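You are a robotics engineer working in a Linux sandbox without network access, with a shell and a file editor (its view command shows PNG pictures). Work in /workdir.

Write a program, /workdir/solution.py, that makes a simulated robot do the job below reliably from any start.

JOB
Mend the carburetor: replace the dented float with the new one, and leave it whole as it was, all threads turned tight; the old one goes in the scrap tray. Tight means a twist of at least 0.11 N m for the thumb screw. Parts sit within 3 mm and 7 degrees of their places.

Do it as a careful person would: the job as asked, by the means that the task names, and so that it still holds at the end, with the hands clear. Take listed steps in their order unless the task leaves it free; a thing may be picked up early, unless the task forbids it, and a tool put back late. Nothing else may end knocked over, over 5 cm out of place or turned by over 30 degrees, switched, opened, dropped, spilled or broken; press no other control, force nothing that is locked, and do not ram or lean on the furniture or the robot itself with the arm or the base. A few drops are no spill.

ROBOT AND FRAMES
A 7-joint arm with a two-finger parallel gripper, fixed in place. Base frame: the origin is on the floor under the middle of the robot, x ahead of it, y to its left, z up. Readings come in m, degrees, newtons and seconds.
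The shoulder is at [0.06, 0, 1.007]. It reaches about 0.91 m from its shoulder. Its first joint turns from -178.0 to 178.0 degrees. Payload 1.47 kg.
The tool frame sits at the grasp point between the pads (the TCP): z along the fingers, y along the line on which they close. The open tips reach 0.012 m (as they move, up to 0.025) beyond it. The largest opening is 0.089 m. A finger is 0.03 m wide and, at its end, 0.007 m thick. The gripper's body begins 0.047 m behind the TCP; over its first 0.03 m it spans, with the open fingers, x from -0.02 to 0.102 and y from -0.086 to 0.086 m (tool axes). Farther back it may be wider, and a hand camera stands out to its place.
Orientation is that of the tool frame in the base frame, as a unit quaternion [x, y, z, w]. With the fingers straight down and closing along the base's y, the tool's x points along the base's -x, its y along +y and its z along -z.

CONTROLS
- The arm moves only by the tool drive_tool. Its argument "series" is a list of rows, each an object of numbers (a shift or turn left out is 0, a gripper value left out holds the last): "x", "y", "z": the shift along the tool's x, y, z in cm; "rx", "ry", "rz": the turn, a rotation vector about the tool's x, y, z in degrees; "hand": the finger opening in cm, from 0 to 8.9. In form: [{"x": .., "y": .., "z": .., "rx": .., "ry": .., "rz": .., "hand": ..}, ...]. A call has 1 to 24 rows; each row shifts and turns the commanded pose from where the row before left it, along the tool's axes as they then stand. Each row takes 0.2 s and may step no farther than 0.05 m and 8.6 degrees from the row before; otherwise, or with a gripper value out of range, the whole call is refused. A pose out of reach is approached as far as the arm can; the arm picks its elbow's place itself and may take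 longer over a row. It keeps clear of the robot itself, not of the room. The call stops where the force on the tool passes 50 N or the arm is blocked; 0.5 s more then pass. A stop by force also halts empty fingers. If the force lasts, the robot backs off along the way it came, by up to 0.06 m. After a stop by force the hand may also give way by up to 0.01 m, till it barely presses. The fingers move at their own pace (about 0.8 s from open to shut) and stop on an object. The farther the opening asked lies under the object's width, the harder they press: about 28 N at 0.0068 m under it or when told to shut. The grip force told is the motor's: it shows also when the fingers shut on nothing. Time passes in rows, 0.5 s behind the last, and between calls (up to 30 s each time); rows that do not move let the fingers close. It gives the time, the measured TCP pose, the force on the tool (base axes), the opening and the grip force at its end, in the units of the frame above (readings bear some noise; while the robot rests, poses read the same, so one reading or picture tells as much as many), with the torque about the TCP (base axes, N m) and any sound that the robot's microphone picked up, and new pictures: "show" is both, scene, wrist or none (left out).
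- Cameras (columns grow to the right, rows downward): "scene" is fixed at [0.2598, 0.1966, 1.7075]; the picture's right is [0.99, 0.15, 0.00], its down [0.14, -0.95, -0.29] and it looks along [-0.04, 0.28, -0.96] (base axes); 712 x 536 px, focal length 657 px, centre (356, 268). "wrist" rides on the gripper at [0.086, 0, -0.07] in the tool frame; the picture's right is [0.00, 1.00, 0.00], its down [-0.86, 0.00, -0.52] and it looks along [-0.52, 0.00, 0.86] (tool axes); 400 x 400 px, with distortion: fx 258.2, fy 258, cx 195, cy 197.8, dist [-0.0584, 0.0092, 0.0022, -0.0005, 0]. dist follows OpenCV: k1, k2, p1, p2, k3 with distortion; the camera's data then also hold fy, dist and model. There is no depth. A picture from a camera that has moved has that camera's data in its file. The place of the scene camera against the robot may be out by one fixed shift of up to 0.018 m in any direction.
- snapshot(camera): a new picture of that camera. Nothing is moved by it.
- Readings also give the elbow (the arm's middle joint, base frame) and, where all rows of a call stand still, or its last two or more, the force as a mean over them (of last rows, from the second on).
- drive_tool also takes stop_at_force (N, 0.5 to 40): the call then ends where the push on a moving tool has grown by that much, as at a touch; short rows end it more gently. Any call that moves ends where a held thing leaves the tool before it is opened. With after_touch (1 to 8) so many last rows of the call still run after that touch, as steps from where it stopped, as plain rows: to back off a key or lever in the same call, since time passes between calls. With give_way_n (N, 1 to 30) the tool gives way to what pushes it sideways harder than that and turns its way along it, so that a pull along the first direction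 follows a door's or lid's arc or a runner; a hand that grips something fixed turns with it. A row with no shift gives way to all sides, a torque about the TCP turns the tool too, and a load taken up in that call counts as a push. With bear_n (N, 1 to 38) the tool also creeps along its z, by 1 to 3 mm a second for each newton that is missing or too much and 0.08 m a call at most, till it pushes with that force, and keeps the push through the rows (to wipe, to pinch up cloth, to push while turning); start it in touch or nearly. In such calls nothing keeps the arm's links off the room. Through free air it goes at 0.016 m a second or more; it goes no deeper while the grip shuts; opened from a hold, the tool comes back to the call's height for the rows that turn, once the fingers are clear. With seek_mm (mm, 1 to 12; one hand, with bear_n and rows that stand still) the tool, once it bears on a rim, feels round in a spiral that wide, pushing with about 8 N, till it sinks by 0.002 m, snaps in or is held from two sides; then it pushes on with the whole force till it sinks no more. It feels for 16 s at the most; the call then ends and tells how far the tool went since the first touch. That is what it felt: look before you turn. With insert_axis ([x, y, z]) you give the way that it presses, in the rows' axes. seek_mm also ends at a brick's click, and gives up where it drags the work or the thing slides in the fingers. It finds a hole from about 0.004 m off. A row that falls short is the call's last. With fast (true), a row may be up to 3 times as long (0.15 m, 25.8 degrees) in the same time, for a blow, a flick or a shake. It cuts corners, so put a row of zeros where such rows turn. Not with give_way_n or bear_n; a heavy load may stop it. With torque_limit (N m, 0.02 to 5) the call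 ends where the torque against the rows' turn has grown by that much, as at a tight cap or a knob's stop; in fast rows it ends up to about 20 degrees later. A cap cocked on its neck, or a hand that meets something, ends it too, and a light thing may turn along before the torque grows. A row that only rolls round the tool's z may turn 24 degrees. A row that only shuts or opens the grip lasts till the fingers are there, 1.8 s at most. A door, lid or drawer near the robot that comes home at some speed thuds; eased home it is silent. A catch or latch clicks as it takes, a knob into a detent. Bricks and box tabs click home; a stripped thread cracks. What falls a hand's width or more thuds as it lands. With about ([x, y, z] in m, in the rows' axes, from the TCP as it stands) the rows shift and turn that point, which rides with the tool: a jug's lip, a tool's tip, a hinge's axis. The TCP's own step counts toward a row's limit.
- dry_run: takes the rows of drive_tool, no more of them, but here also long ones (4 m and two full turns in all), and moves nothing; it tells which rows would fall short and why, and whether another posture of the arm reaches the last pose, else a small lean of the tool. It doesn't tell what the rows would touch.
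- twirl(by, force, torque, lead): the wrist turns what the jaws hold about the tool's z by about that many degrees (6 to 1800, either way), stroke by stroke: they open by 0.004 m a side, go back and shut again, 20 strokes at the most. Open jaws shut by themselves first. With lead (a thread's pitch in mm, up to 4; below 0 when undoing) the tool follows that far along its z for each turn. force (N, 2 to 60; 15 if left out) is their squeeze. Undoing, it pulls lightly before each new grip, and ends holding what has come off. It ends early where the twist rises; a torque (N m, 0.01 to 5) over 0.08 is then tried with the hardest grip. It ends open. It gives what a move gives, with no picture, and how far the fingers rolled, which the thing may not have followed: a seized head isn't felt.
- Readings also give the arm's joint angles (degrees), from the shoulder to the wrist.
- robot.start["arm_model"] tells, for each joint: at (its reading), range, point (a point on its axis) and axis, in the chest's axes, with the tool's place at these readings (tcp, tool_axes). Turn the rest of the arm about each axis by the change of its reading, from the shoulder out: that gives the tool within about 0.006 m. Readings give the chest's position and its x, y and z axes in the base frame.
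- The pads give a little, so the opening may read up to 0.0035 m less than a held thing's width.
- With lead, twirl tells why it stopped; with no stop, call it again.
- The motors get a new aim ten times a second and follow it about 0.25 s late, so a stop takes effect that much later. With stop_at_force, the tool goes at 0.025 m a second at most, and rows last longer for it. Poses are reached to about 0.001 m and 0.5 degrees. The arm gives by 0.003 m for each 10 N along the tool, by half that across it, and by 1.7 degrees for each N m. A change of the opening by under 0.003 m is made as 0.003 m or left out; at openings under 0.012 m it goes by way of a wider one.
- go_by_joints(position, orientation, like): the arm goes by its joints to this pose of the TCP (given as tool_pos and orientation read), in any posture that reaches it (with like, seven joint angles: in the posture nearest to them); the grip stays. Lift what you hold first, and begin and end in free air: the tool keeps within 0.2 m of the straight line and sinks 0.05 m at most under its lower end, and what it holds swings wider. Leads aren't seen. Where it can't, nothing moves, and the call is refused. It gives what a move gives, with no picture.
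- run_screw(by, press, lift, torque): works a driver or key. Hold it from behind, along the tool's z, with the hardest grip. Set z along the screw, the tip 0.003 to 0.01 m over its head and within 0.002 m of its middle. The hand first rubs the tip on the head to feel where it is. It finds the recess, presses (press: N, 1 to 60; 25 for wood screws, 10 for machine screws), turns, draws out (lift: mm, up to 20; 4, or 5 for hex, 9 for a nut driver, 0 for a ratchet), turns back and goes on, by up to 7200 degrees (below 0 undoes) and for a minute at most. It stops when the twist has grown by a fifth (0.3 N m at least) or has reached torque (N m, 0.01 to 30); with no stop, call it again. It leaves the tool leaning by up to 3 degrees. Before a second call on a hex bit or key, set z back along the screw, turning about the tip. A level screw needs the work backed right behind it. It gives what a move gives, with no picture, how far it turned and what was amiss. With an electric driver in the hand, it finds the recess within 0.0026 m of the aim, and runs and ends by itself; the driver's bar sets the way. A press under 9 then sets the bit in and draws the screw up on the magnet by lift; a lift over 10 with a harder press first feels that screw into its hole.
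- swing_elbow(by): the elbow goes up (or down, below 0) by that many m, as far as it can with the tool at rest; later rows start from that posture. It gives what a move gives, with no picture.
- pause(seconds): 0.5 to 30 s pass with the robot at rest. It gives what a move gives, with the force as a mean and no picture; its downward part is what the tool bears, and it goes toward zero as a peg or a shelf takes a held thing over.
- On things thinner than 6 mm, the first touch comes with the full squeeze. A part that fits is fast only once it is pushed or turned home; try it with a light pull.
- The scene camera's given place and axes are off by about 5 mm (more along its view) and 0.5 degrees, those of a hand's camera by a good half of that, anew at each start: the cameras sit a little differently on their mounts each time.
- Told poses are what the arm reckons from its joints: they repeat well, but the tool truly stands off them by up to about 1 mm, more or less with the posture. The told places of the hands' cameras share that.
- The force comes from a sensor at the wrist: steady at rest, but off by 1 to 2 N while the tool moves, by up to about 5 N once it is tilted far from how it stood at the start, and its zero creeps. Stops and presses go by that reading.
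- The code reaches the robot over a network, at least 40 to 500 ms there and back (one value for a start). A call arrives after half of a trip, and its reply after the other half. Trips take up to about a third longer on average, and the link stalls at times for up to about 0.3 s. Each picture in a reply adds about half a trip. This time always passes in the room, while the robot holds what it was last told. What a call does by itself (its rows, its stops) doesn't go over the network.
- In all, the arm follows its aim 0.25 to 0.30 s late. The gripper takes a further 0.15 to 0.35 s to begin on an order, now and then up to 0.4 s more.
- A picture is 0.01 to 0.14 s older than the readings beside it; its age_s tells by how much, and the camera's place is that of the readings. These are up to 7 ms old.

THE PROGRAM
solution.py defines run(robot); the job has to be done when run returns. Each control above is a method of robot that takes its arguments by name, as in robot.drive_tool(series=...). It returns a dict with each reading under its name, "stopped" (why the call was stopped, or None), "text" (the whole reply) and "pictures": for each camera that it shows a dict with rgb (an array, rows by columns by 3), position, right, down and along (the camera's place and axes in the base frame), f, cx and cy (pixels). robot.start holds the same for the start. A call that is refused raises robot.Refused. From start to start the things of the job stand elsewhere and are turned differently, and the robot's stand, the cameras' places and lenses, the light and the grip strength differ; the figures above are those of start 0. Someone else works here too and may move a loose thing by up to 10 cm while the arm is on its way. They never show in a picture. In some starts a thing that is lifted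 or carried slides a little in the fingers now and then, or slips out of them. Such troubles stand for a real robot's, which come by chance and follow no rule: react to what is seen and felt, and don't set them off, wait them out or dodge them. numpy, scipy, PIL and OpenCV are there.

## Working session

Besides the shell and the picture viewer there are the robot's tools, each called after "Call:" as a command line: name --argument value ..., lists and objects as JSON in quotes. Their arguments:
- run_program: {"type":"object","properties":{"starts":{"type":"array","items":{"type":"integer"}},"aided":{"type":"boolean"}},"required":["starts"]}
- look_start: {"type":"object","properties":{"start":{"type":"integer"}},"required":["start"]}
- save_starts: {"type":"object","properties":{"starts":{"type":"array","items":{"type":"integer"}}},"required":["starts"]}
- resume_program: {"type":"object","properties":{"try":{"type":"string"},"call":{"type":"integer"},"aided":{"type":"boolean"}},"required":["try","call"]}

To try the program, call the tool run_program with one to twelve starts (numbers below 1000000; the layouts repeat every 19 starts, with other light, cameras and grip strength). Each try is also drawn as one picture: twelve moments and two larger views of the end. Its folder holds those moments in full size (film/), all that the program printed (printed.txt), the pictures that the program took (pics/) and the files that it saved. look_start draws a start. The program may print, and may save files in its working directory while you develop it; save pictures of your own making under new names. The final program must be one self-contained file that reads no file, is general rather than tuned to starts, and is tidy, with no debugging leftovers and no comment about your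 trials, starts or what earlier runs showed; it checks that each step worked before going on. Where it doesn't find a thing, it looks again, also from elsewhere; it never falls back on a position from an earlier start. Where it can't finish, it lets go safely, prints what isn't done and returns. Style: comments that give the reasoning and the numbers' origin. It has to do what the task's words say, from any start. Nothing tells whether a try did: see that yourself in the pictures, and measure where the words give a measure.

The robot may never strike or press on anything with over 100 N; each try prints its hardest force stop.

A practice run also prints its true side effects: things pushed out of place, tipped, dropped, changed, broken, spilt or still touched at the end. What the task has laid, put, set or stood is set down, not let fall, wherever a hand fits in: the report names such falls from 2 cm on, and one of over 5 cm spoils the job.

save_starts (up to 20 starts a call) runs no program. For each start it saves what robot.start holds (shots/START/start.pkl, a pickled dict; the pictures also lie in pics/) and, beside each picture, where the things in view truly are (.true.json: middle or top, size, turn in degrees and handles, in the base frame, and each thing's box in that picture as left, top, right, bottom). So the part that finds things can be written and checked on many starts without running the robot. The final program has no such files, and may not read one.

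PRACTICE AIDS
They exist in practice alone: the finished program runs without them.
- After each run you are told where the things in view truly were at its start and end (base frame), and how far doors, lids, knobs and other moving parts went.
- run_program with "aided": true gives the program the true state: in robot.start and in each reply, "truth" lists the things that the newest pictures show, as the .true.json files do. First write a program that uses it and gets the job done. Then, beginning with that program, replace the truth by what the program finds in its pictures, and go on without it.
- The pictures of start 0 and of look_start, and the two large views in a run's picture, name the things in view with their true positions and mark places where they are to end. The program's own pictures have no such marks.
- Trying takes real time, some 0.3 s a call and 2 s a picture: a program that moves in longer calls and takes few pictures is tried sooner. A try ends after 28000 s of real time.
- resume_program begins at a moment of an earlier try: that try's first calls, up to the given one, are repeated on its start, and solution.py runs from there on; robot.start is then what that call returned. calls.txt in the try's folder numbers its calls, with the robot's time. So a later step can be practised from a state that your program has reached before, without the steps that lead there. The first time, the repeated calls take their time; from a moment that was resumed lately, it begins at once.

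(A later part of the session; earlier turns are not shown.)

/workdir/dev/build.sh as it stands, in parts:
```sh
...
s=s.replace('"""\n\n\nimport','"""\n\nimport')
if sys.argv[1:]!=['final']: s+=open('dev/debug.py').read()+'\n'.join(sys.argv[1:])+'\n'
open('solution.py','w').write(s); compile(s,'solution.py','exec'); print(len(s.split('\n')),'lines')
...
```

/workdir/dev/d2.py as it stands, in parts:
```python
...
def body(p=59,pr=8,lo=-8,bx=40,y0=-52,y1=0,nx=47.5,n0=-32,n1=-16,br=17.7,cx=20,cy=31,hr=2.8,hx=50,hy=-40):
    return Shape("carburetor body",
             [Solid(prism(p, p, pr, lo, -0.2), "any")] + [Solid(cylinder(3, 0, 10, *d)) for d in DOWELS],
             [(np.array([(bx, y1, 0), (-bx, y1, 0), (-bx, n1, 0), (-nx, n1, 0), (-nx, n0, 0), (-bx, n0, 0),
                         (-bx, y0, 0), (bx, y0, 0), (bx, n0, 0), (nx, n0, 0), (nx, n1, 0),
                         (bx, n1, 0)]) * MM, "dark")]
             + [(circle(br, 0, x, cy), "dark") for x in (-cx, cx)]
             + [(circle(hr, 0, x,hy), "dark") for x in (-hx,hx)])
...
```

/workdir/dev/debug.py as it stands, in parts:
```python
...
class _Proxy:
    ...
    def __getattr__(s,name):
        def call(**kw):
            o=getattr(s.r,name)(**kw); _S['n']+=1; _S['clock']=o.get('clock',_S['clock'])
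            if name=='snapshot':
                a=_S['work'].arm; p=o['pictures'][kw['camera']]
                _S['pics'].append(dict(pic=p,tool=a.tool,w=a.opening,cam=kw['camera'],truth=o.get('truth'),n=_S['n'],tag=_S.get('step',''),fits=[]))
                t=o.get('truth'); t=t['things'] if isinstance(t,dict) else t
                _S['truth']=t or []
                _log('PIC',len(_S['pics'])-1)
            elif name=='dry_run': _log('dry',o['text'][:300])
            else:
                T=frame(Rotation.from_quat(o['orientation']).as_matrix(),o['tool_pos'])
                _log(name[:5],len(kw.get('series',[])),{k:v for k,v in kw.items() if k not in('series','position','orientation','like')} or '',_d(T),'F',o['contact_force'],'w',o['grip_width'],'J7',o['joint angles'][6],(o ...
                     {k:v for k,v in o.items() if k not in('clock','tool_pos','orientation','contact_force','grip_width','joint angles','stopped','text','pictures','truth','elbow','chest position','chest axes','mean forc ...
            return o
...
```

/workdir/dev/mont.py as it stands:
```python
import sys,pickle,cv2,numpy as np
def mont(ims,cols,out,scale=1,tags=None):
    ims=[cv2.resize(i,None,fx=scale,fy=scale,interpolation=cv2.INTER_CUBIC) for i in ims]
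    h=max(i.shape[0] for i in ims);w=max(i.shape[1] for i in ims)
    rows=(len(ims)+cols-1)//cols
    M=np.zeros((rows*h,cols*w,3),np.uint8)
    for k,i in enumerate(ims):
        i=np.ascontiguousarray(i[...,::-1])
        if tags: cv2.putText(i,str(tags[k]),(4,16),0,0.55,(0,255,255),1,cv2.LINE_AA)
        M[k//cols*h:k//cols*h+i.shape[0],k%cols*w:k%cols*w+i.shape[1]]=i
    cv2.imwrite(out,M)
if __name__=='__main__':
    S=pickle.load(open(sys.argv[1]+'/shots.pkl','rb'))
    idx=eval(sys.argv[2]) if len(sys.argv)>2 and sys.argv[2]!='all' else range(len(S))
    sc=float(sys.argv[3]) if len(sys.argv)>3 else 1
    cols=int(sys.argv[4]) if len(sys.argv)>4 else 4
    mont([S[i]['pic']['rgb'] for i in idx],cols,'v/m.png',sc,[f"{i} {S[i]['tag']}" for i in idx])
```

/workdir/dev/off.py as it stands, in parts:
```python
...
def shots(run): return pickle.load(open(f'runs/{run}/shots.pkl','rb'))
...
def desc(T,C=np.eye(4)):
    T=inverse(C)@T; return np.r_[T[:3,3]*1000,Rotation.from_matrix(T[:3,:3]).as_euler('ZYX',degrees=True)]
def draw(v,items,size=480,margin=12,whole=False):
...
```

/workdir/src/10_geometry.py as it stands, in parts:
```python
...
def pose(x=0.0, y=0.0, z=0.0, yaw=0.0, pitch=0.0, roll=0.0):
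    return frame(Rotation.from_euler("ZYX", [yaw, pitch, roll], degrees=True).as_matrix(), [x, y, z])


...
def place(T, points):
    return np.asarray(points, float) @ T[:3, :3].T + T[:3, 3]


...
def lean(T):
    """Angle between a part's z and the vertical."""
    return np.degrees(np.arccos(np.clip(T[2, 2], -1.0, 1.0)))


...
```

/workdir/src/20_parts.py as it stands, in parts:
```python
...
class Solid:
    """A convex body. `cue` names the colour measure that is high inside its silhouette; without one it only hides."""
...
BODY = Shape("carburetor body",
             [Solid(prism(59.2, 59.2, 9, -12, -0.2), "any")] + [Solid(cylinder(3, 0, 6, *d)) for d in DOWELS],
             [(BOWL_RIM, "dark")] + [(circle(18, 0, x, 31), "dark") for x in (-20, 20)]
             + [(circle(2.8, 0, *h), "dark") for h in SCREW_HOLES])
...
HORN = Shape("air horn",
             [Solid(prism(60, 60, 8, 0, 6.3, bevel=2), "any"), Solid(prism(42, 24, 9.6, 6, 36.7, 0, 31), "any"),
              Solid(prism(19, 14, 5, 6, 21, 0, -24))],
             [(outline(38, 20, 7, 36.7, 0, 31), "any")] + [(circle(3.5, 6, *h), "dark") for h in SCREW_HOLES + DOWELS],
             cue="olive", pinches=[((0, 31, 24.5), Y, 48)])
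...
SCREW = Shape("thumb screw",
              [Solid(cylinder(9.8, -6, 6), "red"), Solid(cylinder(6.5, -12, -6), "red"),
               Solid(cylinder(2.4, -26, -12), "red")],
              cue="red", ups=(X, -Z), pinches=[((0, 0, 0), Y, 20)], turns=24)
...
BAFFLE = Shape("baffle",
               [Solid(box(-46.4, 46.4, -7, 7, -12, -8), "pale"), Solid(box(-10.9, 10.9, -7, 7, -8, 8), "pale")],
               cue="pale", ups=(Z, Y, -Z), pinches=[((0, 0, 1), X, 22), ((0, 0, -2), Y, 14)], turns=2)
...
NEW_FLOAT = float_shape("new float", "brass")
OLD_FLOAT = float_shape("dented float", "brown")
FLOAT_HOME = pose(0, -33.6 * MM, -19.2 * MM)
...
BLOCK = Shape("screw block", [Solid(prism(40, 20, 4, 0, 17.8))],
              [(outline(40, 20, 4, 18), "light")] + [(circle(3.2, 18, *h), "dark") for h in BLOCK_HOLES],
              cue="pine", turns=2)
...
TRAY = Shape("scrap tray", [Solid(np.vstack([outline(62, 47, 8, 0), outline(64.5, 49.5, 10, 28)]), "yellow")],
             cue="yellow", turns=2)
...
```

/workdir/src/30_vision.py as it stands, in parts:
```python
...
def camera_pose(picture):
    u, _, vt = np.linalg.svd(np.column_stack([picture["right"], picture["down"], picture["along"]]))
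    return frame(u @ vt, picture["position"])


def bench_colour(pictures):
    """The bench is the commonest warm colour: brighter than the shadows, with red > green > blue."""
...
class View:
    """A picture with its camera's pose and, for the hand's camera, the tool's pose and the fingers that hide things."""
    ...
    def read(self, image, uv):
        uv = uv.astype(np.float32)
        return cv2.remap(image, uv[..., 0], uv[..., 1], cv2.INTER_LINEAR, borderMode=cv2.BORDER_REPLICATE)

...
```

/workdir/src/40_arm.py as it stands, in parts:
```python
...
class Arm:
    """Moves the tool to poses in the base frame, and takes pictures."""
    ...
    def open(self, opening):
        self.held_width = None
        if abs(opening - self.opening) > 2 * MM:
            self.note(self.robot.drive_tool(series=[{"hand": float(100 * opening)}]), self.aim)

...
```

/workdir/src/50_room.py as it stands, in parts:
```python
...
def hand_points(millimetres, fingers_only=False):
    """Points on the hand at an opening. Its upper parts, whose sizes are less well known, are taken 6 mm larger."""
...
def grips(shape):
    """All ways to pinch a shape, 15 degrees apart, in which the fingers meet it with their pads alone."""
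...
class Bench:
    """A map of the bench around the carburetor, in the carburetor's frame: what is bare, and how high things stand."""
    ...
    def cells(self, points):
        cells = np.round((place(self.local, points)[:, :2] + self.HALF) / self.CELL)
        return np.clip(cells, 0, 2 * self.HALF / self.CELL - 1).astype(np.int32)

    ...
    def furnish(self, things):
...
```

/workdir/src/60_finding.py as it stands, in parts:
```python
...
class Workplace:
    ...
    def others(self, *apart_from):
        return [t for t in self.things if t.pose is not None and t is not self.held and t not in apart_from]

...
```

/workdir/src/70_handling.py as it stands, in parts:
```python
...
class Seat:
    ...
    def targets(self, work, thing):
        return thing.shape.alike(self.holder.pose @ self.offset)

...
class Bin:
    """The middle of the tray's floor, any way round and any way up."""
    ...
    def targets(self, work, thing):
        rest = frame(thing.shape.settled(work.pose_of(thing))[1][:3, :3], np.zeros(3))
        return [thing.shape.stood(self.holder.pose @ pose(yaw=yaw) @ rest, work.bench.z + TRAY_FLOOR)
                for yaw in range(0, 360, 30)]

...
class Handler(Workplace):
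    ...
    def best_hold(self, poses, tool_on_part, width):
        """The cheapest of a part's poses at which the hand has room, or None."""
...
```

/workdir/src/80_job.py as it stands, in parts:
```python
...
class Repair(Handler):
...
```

```bash
cd /workdir && python3 - <<'EOF'
s=open('dev/debug.py').read()
s=s.replace("'mean force')+","'mean force',\"joints allow a turn about the tool's z of\")+")
open('dev/debug.py','w').write(s)
EOF
cat > dev/lg.sh <<'EOF'
#!/bin/bash
# short log: lg.sh run [from-pattern]; drops plain drives and pictures
grep -v "PIC\| drive [0-9]*  \[.*J7 [-0-9.]*  *$\| drive [0-9]* {[^}]*} \[.*J7 [-0-9.]*  *$\|joints allow" /workdir/runs/$1/log.txt | sed 's/stopped in row [0-9]*: the force on the tool changed.*/TOUCH/; s/thumb screw/screw/g; s/TRUTH-est/T/; s/\.0\b//g; s/  */ /g' | cut -c1-${W:-190}
EOF
chmod +x dev/lg.sh
cat > dev/rep.py <<'EOF'
exec(open('dev/off.py').read())
SH={s.name:s for s in (BODY,HORN,SCREW,BAFFLE,NEW_FLOAT,OLD_FLOAT,BLOCK,TRAY)}
def load(run):
    D=pickle.load(open(f'runs/{run}/shots.pkl','rb'))
    V=[View(p['pic'],D['wood'].get(p['cam'],bench_colour([p['pic']])),camera_pose(p['pic'])@(D['correction'] if p['cam']=='wrist' else np.eye(4)),p['tool'] if p['cam']=='wrist' else None,p['w']) for p in D['pics']]
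    return D,V
def byn(D,n): return [i for i,p in enumerate(D['pics']) if p['n']==n][0]
def show(run,ns,whole=False,cols=4,size=400):
    D,V=load(run); idx=[byn(D,n) for n in ns]
    mont([draw(V[i],[(SH[a],T) for a,T in D['pics'][i]['fits']],whole=whole,size=size) for i in idx],cols,'v/m.png',1,[f"{n} {D['pics'][i]['tag']}" for n,i in zip(ns,idx)])
def state(run,k,opening=.05):
    st=pickle.load(open(f'runs/{run}/state{k}.pkl','rb')); a=Arm.__new__(Arm); a.shoulder=np.array([.06,0,1.007]); a.opening=opening; a.held_width=None
    w=Repair(a); b=w.bench=Bench.__new__(Bench); b.__dict__.update(st['bench']); b.bulk=[Solid(place(b.frame,c)) for c in b.BULK]; b.heights=b.fixed
    for t,x in zip(w.things+[w.body],st['things']): t.__dict__.update(x)
    return w
if __name__=='__main__' and len(sys.argv)>2:
    show(sys.argv[1],eval(sys.argv[2]),len(sys.argv)>3 and sys.argv[3]=='w',size=int(sys.argv[4]) if len(sys.argv)>4 else 400)
EOF
python3 dev/rep.py 010_start1 "[35,44,47,72,75,91,97,100]"; cp v/m.png v/a.png
cat > dev/t9.py <<'EOF'
import sys; sys.argv=['x']; exec(open('dev/rep.py').read())
w=state('010_start1',5); f=w.old_float; f.pose=w.body.pose@FLOAT_HOME; B=w.bench; B.furnish(w.others(f))
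g=[g for g in grips(OLD_FLOAT) if g.cost==0 and lean(g.tool)>179]
for x in g:
    P=place(f.pose@x.tool,hand_points(47)); c,r=B.cells(P).T; d=P[:,2]-B.heights[r,c]; print(desc(x.tool),d.min(),place(B.local,P[d.argmin()])*1000, w.best_hold([f.pose],x.tool,x.width), w.best_hold(Bin(w.tray).targets(w,f),x.tool,x.width) is not None)
im=np.dstack([np.clip((B.heights-.72)*2000+(B.heights>.721)*60,0,255),B.bare*90,B.bare*0]).astype(np.uint8)[::-1]
mont([im[200:800]],1,'v/m.png',.8)
EOF
python3 dev/t9.py; tail -22 runs/010_start1/log.txt | cut -c1-170 | grep -v "drive\|PIC" | head -12
```

```text
[  0.     3.    15.93  90.     0.   180.  ] 0.003956882668366135 [ 30.54 -45.54 -26.54] Hold(cost=np.float64(4.554397425580855), pose=array([[ 0.01,  1.  , -0.  ,  0.43],
       [-1.  ,  0.01, -0.  , -0.07],
       [-0.  ,  0.  ,  1.  ,  0.82],
       [ 0.  ,  0.  ,  0.  ,  1.  ]]), opening=0.05) True
[  0.     3.    15.93 -90.     0.   180.  ] 0.003956882668366135 [ 30.54 -45.54 -26.54] None True
 221  802.6   !! plan dented float Bin Trouble there is no room to take the dented float
 221  802.6   > recover dented float
 221  802.6   !! plan dented float Bin Trouble there is no room to take the dented float
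 221  802.6   > recover dented float
 221  802.6   !! plan dented float Bin Trouble there is no room to take the dented float
 221  802.6   > recover dented float
 221  802.6   !! plan dented float Bin Trouble there is no room to take the dented float
 221  802.6   > recover dented float
 221  802.6   !! plan dented float Bin Trouble there is no room to take the dented float
 221  802.6   > recover dented float
 221  802.6   !! plan dented float Bin Trouble there is no room to take the dented float
 221  802.6   > recover dented float
```

View /workdir/v/a.png

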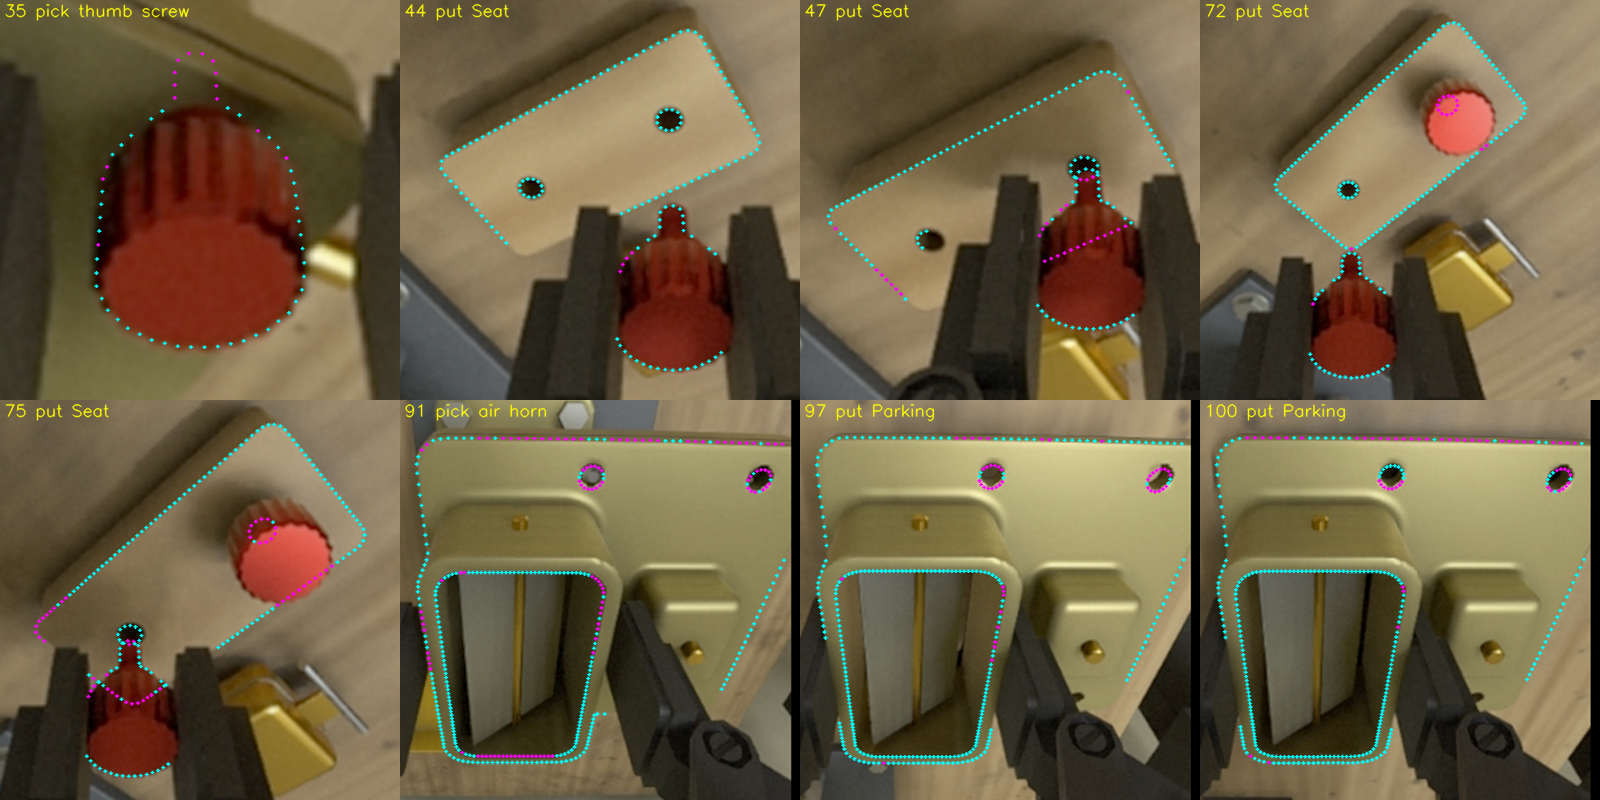

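View /workdir/v/m.png

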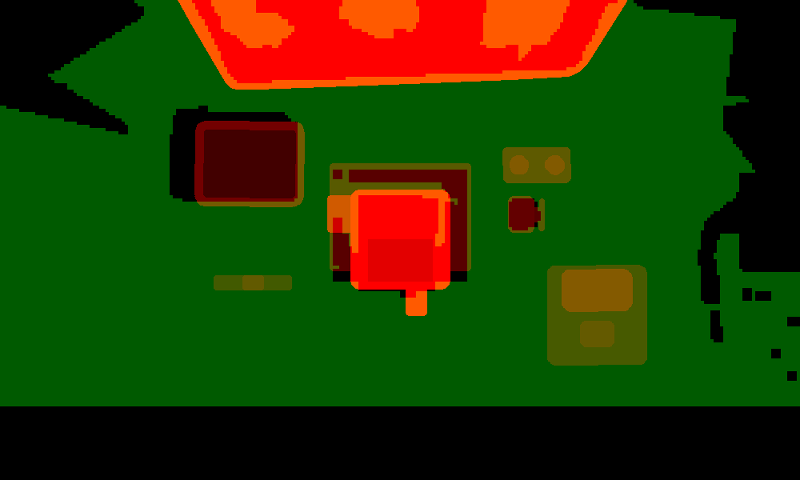

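```bash
cd /workdir; wc -l src/*.py; cat src/10_geometry.py src/20_parts.py
```

```text
  109 src/10_geometry.py
  162 src/20_parts.py
  319 src/30_vision.py
  122 src/40_arm.py
  165 src/50_room.py
  224 src/60_finding.py
  358 src/70_handling.py
   48 src/80_job.py
 1507 total
import itertools
from collections import namedtuple
from dataclasses import dataclass
from functools import cached_property, lru_cache

import cv2
import numpy as np
from scipy.optimize import least_squares
from scipy.spatial import ConvexHull
from scipy.spatial.transform import Rotation

MM = 0.001
UP = np.array([0.0, 0.0, 1.0])


class Trouble(Exception):
    """A step did not work; the caller looks again and tries anew."""


class Dropped(Trouble):
    """The part is no longer between the fingers."""


class Cramped(Trouble):
    """In its present grip the part cannot be put where it should go."""


class Lost(Trouble):
    """A thing was not found anywhere."""


# --------------------------------------------------------------------------
# Poses (4 x 4 matrices, metres and degrees)
# --------------------------------------------------------------------------

def pose(x=0.0, y=0.0, z=0.0, yaw=0.0, pitch=0.0, roll=0.0):
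    return frame(Rotation.from_euler("ZYX", [yaw, pitch, roll], degrees=True).as_matrix(), [x, y, z])


def frame(axes, origin):
    T = np.eye(4)
    T[:3, :3], T[:3, 3] = axes, origin
    return T


def inverse(T):
    return frame(T[:3, :3].T, -T[:3, :3].T @ T[:3, 3])


def place(T, points):
    return np.asarray(points, float) @ T[:3, :3].T + T[:3, 3]


def shifted(T, by):
    return frame(T[:3, :3], T[:3, 3] + by)


def at_height(T, z):
    return shifted(T, (z - T[2, 3]) * UP)


def at_height_all(points, z):
    return np.c_[points[:, :2], np.full(len(points), z)]


def turn_matrix(rotation_vector):
    return Rotation.from_rotvec(rotation_vector).as_matrix()


def turn_vector(axes):
    return Rotation.from_matrix(axes).as_rotvec()


def wrap(angle):
    return (angle + 180.0) % 360.0 - 180.0


def bearing(v):
    return np.degrees(np.arctan2(v[1], v[0]))


def lean(T):
    """Angle between a part's z and the vertical."""
    return np.degrees(np.arccos(np.clip(T[2, 2], -1.0, 1.0)))


def apart(A, B):
    """Distance and angle between two poses."""
    return np.linalg.norm(A[:3, 3] - B[:3, 3]), np.degrees(np.linalg.norm(turn_vector(A[:3, :3].T @ B[:3, :3])))


def between(A, B, share):
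    return frame(A[:3, :3] @ turn_matrix(share * turn_vector(A[:3, :3].T @ B[:3, :3])),
                 A[:3, 3] + share * (B[:3, 3] - A[:3, 3]))


def turned_up(direction):
    """The smallest turn that makes a direction point up."""
    axis = np.cross(direction, UP)
    angle = np.arctan2(np.linalg.norm(axis), np.dot(direction, UP))
    axis = axis / np.linalg.norm(axis) if np.linalg.norm(axis) > 1e-9 else np.array([1.0, 0.0, 0.0])
    return frame(turn_matrix(axis * angle), np.zeros(3))


def hand_down(position, side, tilt=0.0):
    """Fingers down, the camera towards the bearing `side`. A tilt of 31 degrees makes it look straight down."""
    return pose(*position, yaw=side, roll=180.0) @ pose(pitch=tilt)


# --------------------------------------------------------------------------
# Shapes. Sizes are in mm, measured on the parts in rectified pictures and by touch.
# --------------------------------------------------------------------------

def outline(half_x, half_y, radius, z, x=0.0, y=0.0, steps=6):
    """Corners of a rounded rectangle (or a circle), anticlockwise."""
    corners = []
    for k, (sx, sy) in enumerate([(1, 1), (-1, 1), (-1, -1), (1, -1)]):
        a = np.radians(90 * k + np.linspace(1, 89, steps))
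        corners.append(np.c_[x + sx * (half_x - radius) + radius * np.cos(a),
                             y + sy * (half_y - radius) + radius * np.sin(a), np.full(steps, z)])
    return np.vstack(corners) * MM


def circle(radius, z, x=0.0, y=0.0):
    return outline(radius, radius, radius, z, x, y)


def prism(half_x, half_y, radius, z0, z1, x=0.0, y=0.0, bevel=0.0):
    """An upright prism with rounded corners; `bevel` rounds its upper and lower edges."""
    rings = []
    for a in np.radians([0, 30, 60, 90] if bevel else [0]):
        inset, drop = bevel * (1 - np.cos(a)), bevel * (1 - np.sin(a))
        rings += [outline(half_x - inset, half_y - inset, radius - inset, z, x, y) for z in (z0 + drop, z1 - drop)]
    return np.vstack(rings)


def cylinder(radius, z0, z1, x=0.0, y=0.0):
    return prism(radius, radius, radius, z0, z1, x, y)


def box(x0, x1, y0, y1, z0, z1):
    return np.array(list(itertools.product((x0, x1), (y0, y1), (z0, z1)))) * MM


class Solid:
    """A convex body. `cue` names the colour measure that is high inside its silhouette; without one it only hides."""

    def __init__(self, points, cue=None):
        self.points, self.cue = points, cue
        self.faces = np.unique(ConvexHull(points).equations.round(6), axis=0)

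    def hides(self, eye, points, slack):
        """Which sight lines from the eye to the points run through the body, grown by `slack`."""
        normals, offsets = self.faces[:, :3], self.faces[:, 3] - slack
        start, rate = normals @ eye + offsets, (points - eye) @ normals.T
        share = -start / np.where(np.abs(rate) < 1e-9, 1e-9, rate)
        enter = np.where(rate < 0, share, 0.0).max(axis=1)
        leave = np.where(rate >= 0, share, 1.0).min(axis=1)
        return enter < np.minimum(leave, 1.0)

    def distance(self, points):
        """Distance to the farthest face plane: negative inside, never more than the true distance outside."""
        return (points @ self.faces[:, :3].T + self.faces[:, 3]).max(axis=1)


@dataclass(eq=False)
class Shape:
    name: str
    solids: list
    rims: list = ()         # level closed curves, each with the cue that is high inside it
    cue: str = None         # the colour by which it is searched for
    ups: list = (UP,)       # its own directions that can point up when it lies still, the handiest first
    pinches: list = ()      # places between two parallel faces: middle (mm), closing line, width (mm)
    turns: int = 1          # it looks the same this many times in a turn about its z

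    @cached_property
    def points(self):
        return np.vstack([solid.points for solid in self.solids])

    def bottom(self, T):
        return place(T, self.points)[:, 2].min()

    def stood(self, T, level):
        """The pose T, raised or lowered until the shape touches that level."""
        return shifted(T, (level - self.bottom(T)) * UP)

    def settled(self, T):
        """How it would lie when let go in the pose T: the index in `ups`, the pose, and how far it has to tip."""
        tips = [(lean(S @ inverse(turned_up(up))), k, S) for k, up in enumerate(self.ups) for S in self.alike(T)]
        tip, k, S = min(tips, key=lambda option: option[0])
        return k, frame(turned_up(S[:3, :3] @ self.ups[k])[:3, :3] @ S[:3, :3], T[:3, 3]), tip

    def alike(self, T):
        return [T @ pose(yaw=360.0 * k / self.turns) for k in range(self.turns)]


X, Y, Z = np.eye(3)

# The carburetor's frame: origin in the middle of the body's top face, x along the two screws, y towards the barrels.
BENCH_Z = -115 * MM
SCREW_HOLES = [(50, -40), (-50, -40)]
DOWELS = [(50, 10), (-50, 48)]
BOWL_RIM = np.array([(40, 0, 0), (-40, 0, 0), (-40, -16, 0), (-47.5, -16, 0), (-47.5, -32, 0), (-40, -32, 0),
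                     (-40, -51.7, 0), (40, -51.7, 0), (40, -32, 0), (47.5, -32, 0), (47.5, -16, 0), (40, -16, 0)]) * MM

BODY = Shape("carburetor body",
             [Solid(prism(59.2, 59.2, 9, -12, -0.2), "any")] + [Solid(cylinder(3, 0, 6, *d)) for d in DOWELS],
             [(BOWL_RIM, "dark")] + [(circle(18, 0, x, 31), "dark") for x in (-20, 20)]
             + [(circle(2.8, 0, *h), "dark") for h in SCREW_HOLES])

# The air horn is the bowl's lid: a plate with a throat, by which it is carried, and a dome.
HORN = Shape("air horn",
             [Solid(prism(60, 60, 8, 0, 6.3, bevel=2), "any"), Solid(prism(42, 24, 9.6, 6, 36.7, 0, 31), "any"),
              Solid(prism(19, 14, 5, 6, 21, 0, -24))],
             [(outline(38, 20, 7, 36.7, 0, 31), "any")] + [(circle(3.5, 6, *h), "dark") for h in SCREW_HOLES + DOWELS],
             cue="olive", pinches=[((0, 31, 24.5), Y, 48)])

# A screw's origin is the middle of its knurled head, so that it is the same in a grip whichever way it points.
SCREW = Shape("thumb screw",
              [Solid(cylinder(9.8, -6, 6), "red"), Solid(cylinder(6.5, -12, -6), "red"),
               Solid(cylinder(2.4, -26, -12), "red")],
              cue="red", ups=(X, -Z), pinches=[((0, 0, 0), Y, 20)], turns=24)
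# Heights of the head's middle: tight and standing on its thread's start (over the body), parked (over the bench).
SCREW_TIGHT_Z, SCREW_START_Z, SCREW_PARKED_Z = 18 * MM, 24.5 * MM, 30 * MM
SCREW_PITCH = 1 * MM
# Half as much again as the 0.11 N m that the job asks for, as a margin for the torque sensor's noise.
TIGHT = 0.17

# The baffle is a bar with a knob; its origin is the middle of the knob.
BAFFLE = Shape("baffle",
               [Solid(box(-46.4, 46.4, -7, 7, -12, -8), "pale"), Solid(box(-10.9, 10.9, -7, 7, -8, 8), "pale")],
               cue="pale", ups=(Z, Y, -Z), pinches=[((0, 0, 1), X, 22), ((0, 0, -2), Y, 14)], turns=2)
BAFFLE_HOME = pose(0, -24 * MM, 6.6 * MM)


def float_shape(name, cue):
    """A float's origin is the middle of its body; its hinge pin lies towards +y, above the middle."""
    return Shape(name, [Solid(prism(20.8, 13.8, 5, -10.3, 10.3, bevel=3.6), cue), Solid(box(-7, 7, 14, 24.3, 2, 3.4), cue),
                        Solid(cylinder(1.3, -18.3, 18.3, 2.7, 25.6)[:, ::-1], "pale")],
                 cue=cue, ups=(Z, Y, -Z, X, -X), pinches=[((0, 3, 0), X, 42), ((0, 0, 0), Z, 20.5)])


NEW_FLOAT = float_shape("new float", "brass")
OLD_FLOAT = float_shape("dented float", "brown")
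FLOAT_HOME = pose(0, -33.6 * MM, -19.2 * MM)

# The block for the screws and the tray have their origins on the bench.
BLOCK_HOLES = [(22, 0), (-22, 0)]
BLOCK = Shape("screw block", [Solid(prism(40, 20, 4, 0, 17.8))],
              [(outline(40, 20, 4, 18), "light")] + [(circle(3.2, 18, *h), "dark") for h in BLOCK_HOLES],
              cue="pine", turns=2)
TRAY_FLOOR = 4 * MM
TRAY = Shape("scrap tray", [Solid(np.vstack([outline(62, 47, 8, 0), outline(64.5, 49.5, 10, 28)]), "yellow")],
             cue="yellow", turns=2)


def fingertip_reach(opening):
    """How far the tips stand beyond the TCP: the fingers swing on an arc (touched on a bench)."""
    return np.interp(opening, np.array([0, 15, 28, 40, 55, 70, 89]) * MM,
                     np.array([24.3, 25.2, 25.0, 24.2, 22.2, 18.6, 12.3]) * MM)


def hand_boxes(opening):
    """The hand in the tool frame: tips, fingers and links of both sides, then palm, wrist and camera."""
    tip, gap = fingertip_reach(opening) / MM, opening / MM / 2
    side = [box(-15, 15, gap, gap + 7, tip - 8, tip), box(-15, 15, gap, gap + 14, tip - 36, tip - 8),
            box(-17, 17, gap, gap + 30, tip - 50, tip - 36), box(-19, 19, gap, gap + 42, -95, tip - 50)]
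    return side + [b * [1, -1, 1] for b in side] + [
        box(-22, 22, -55, 55, -80, -47), box(-42, 42, -55, 55, -260, -80), box(42, 104, -24, 24, -125, -47)]
```

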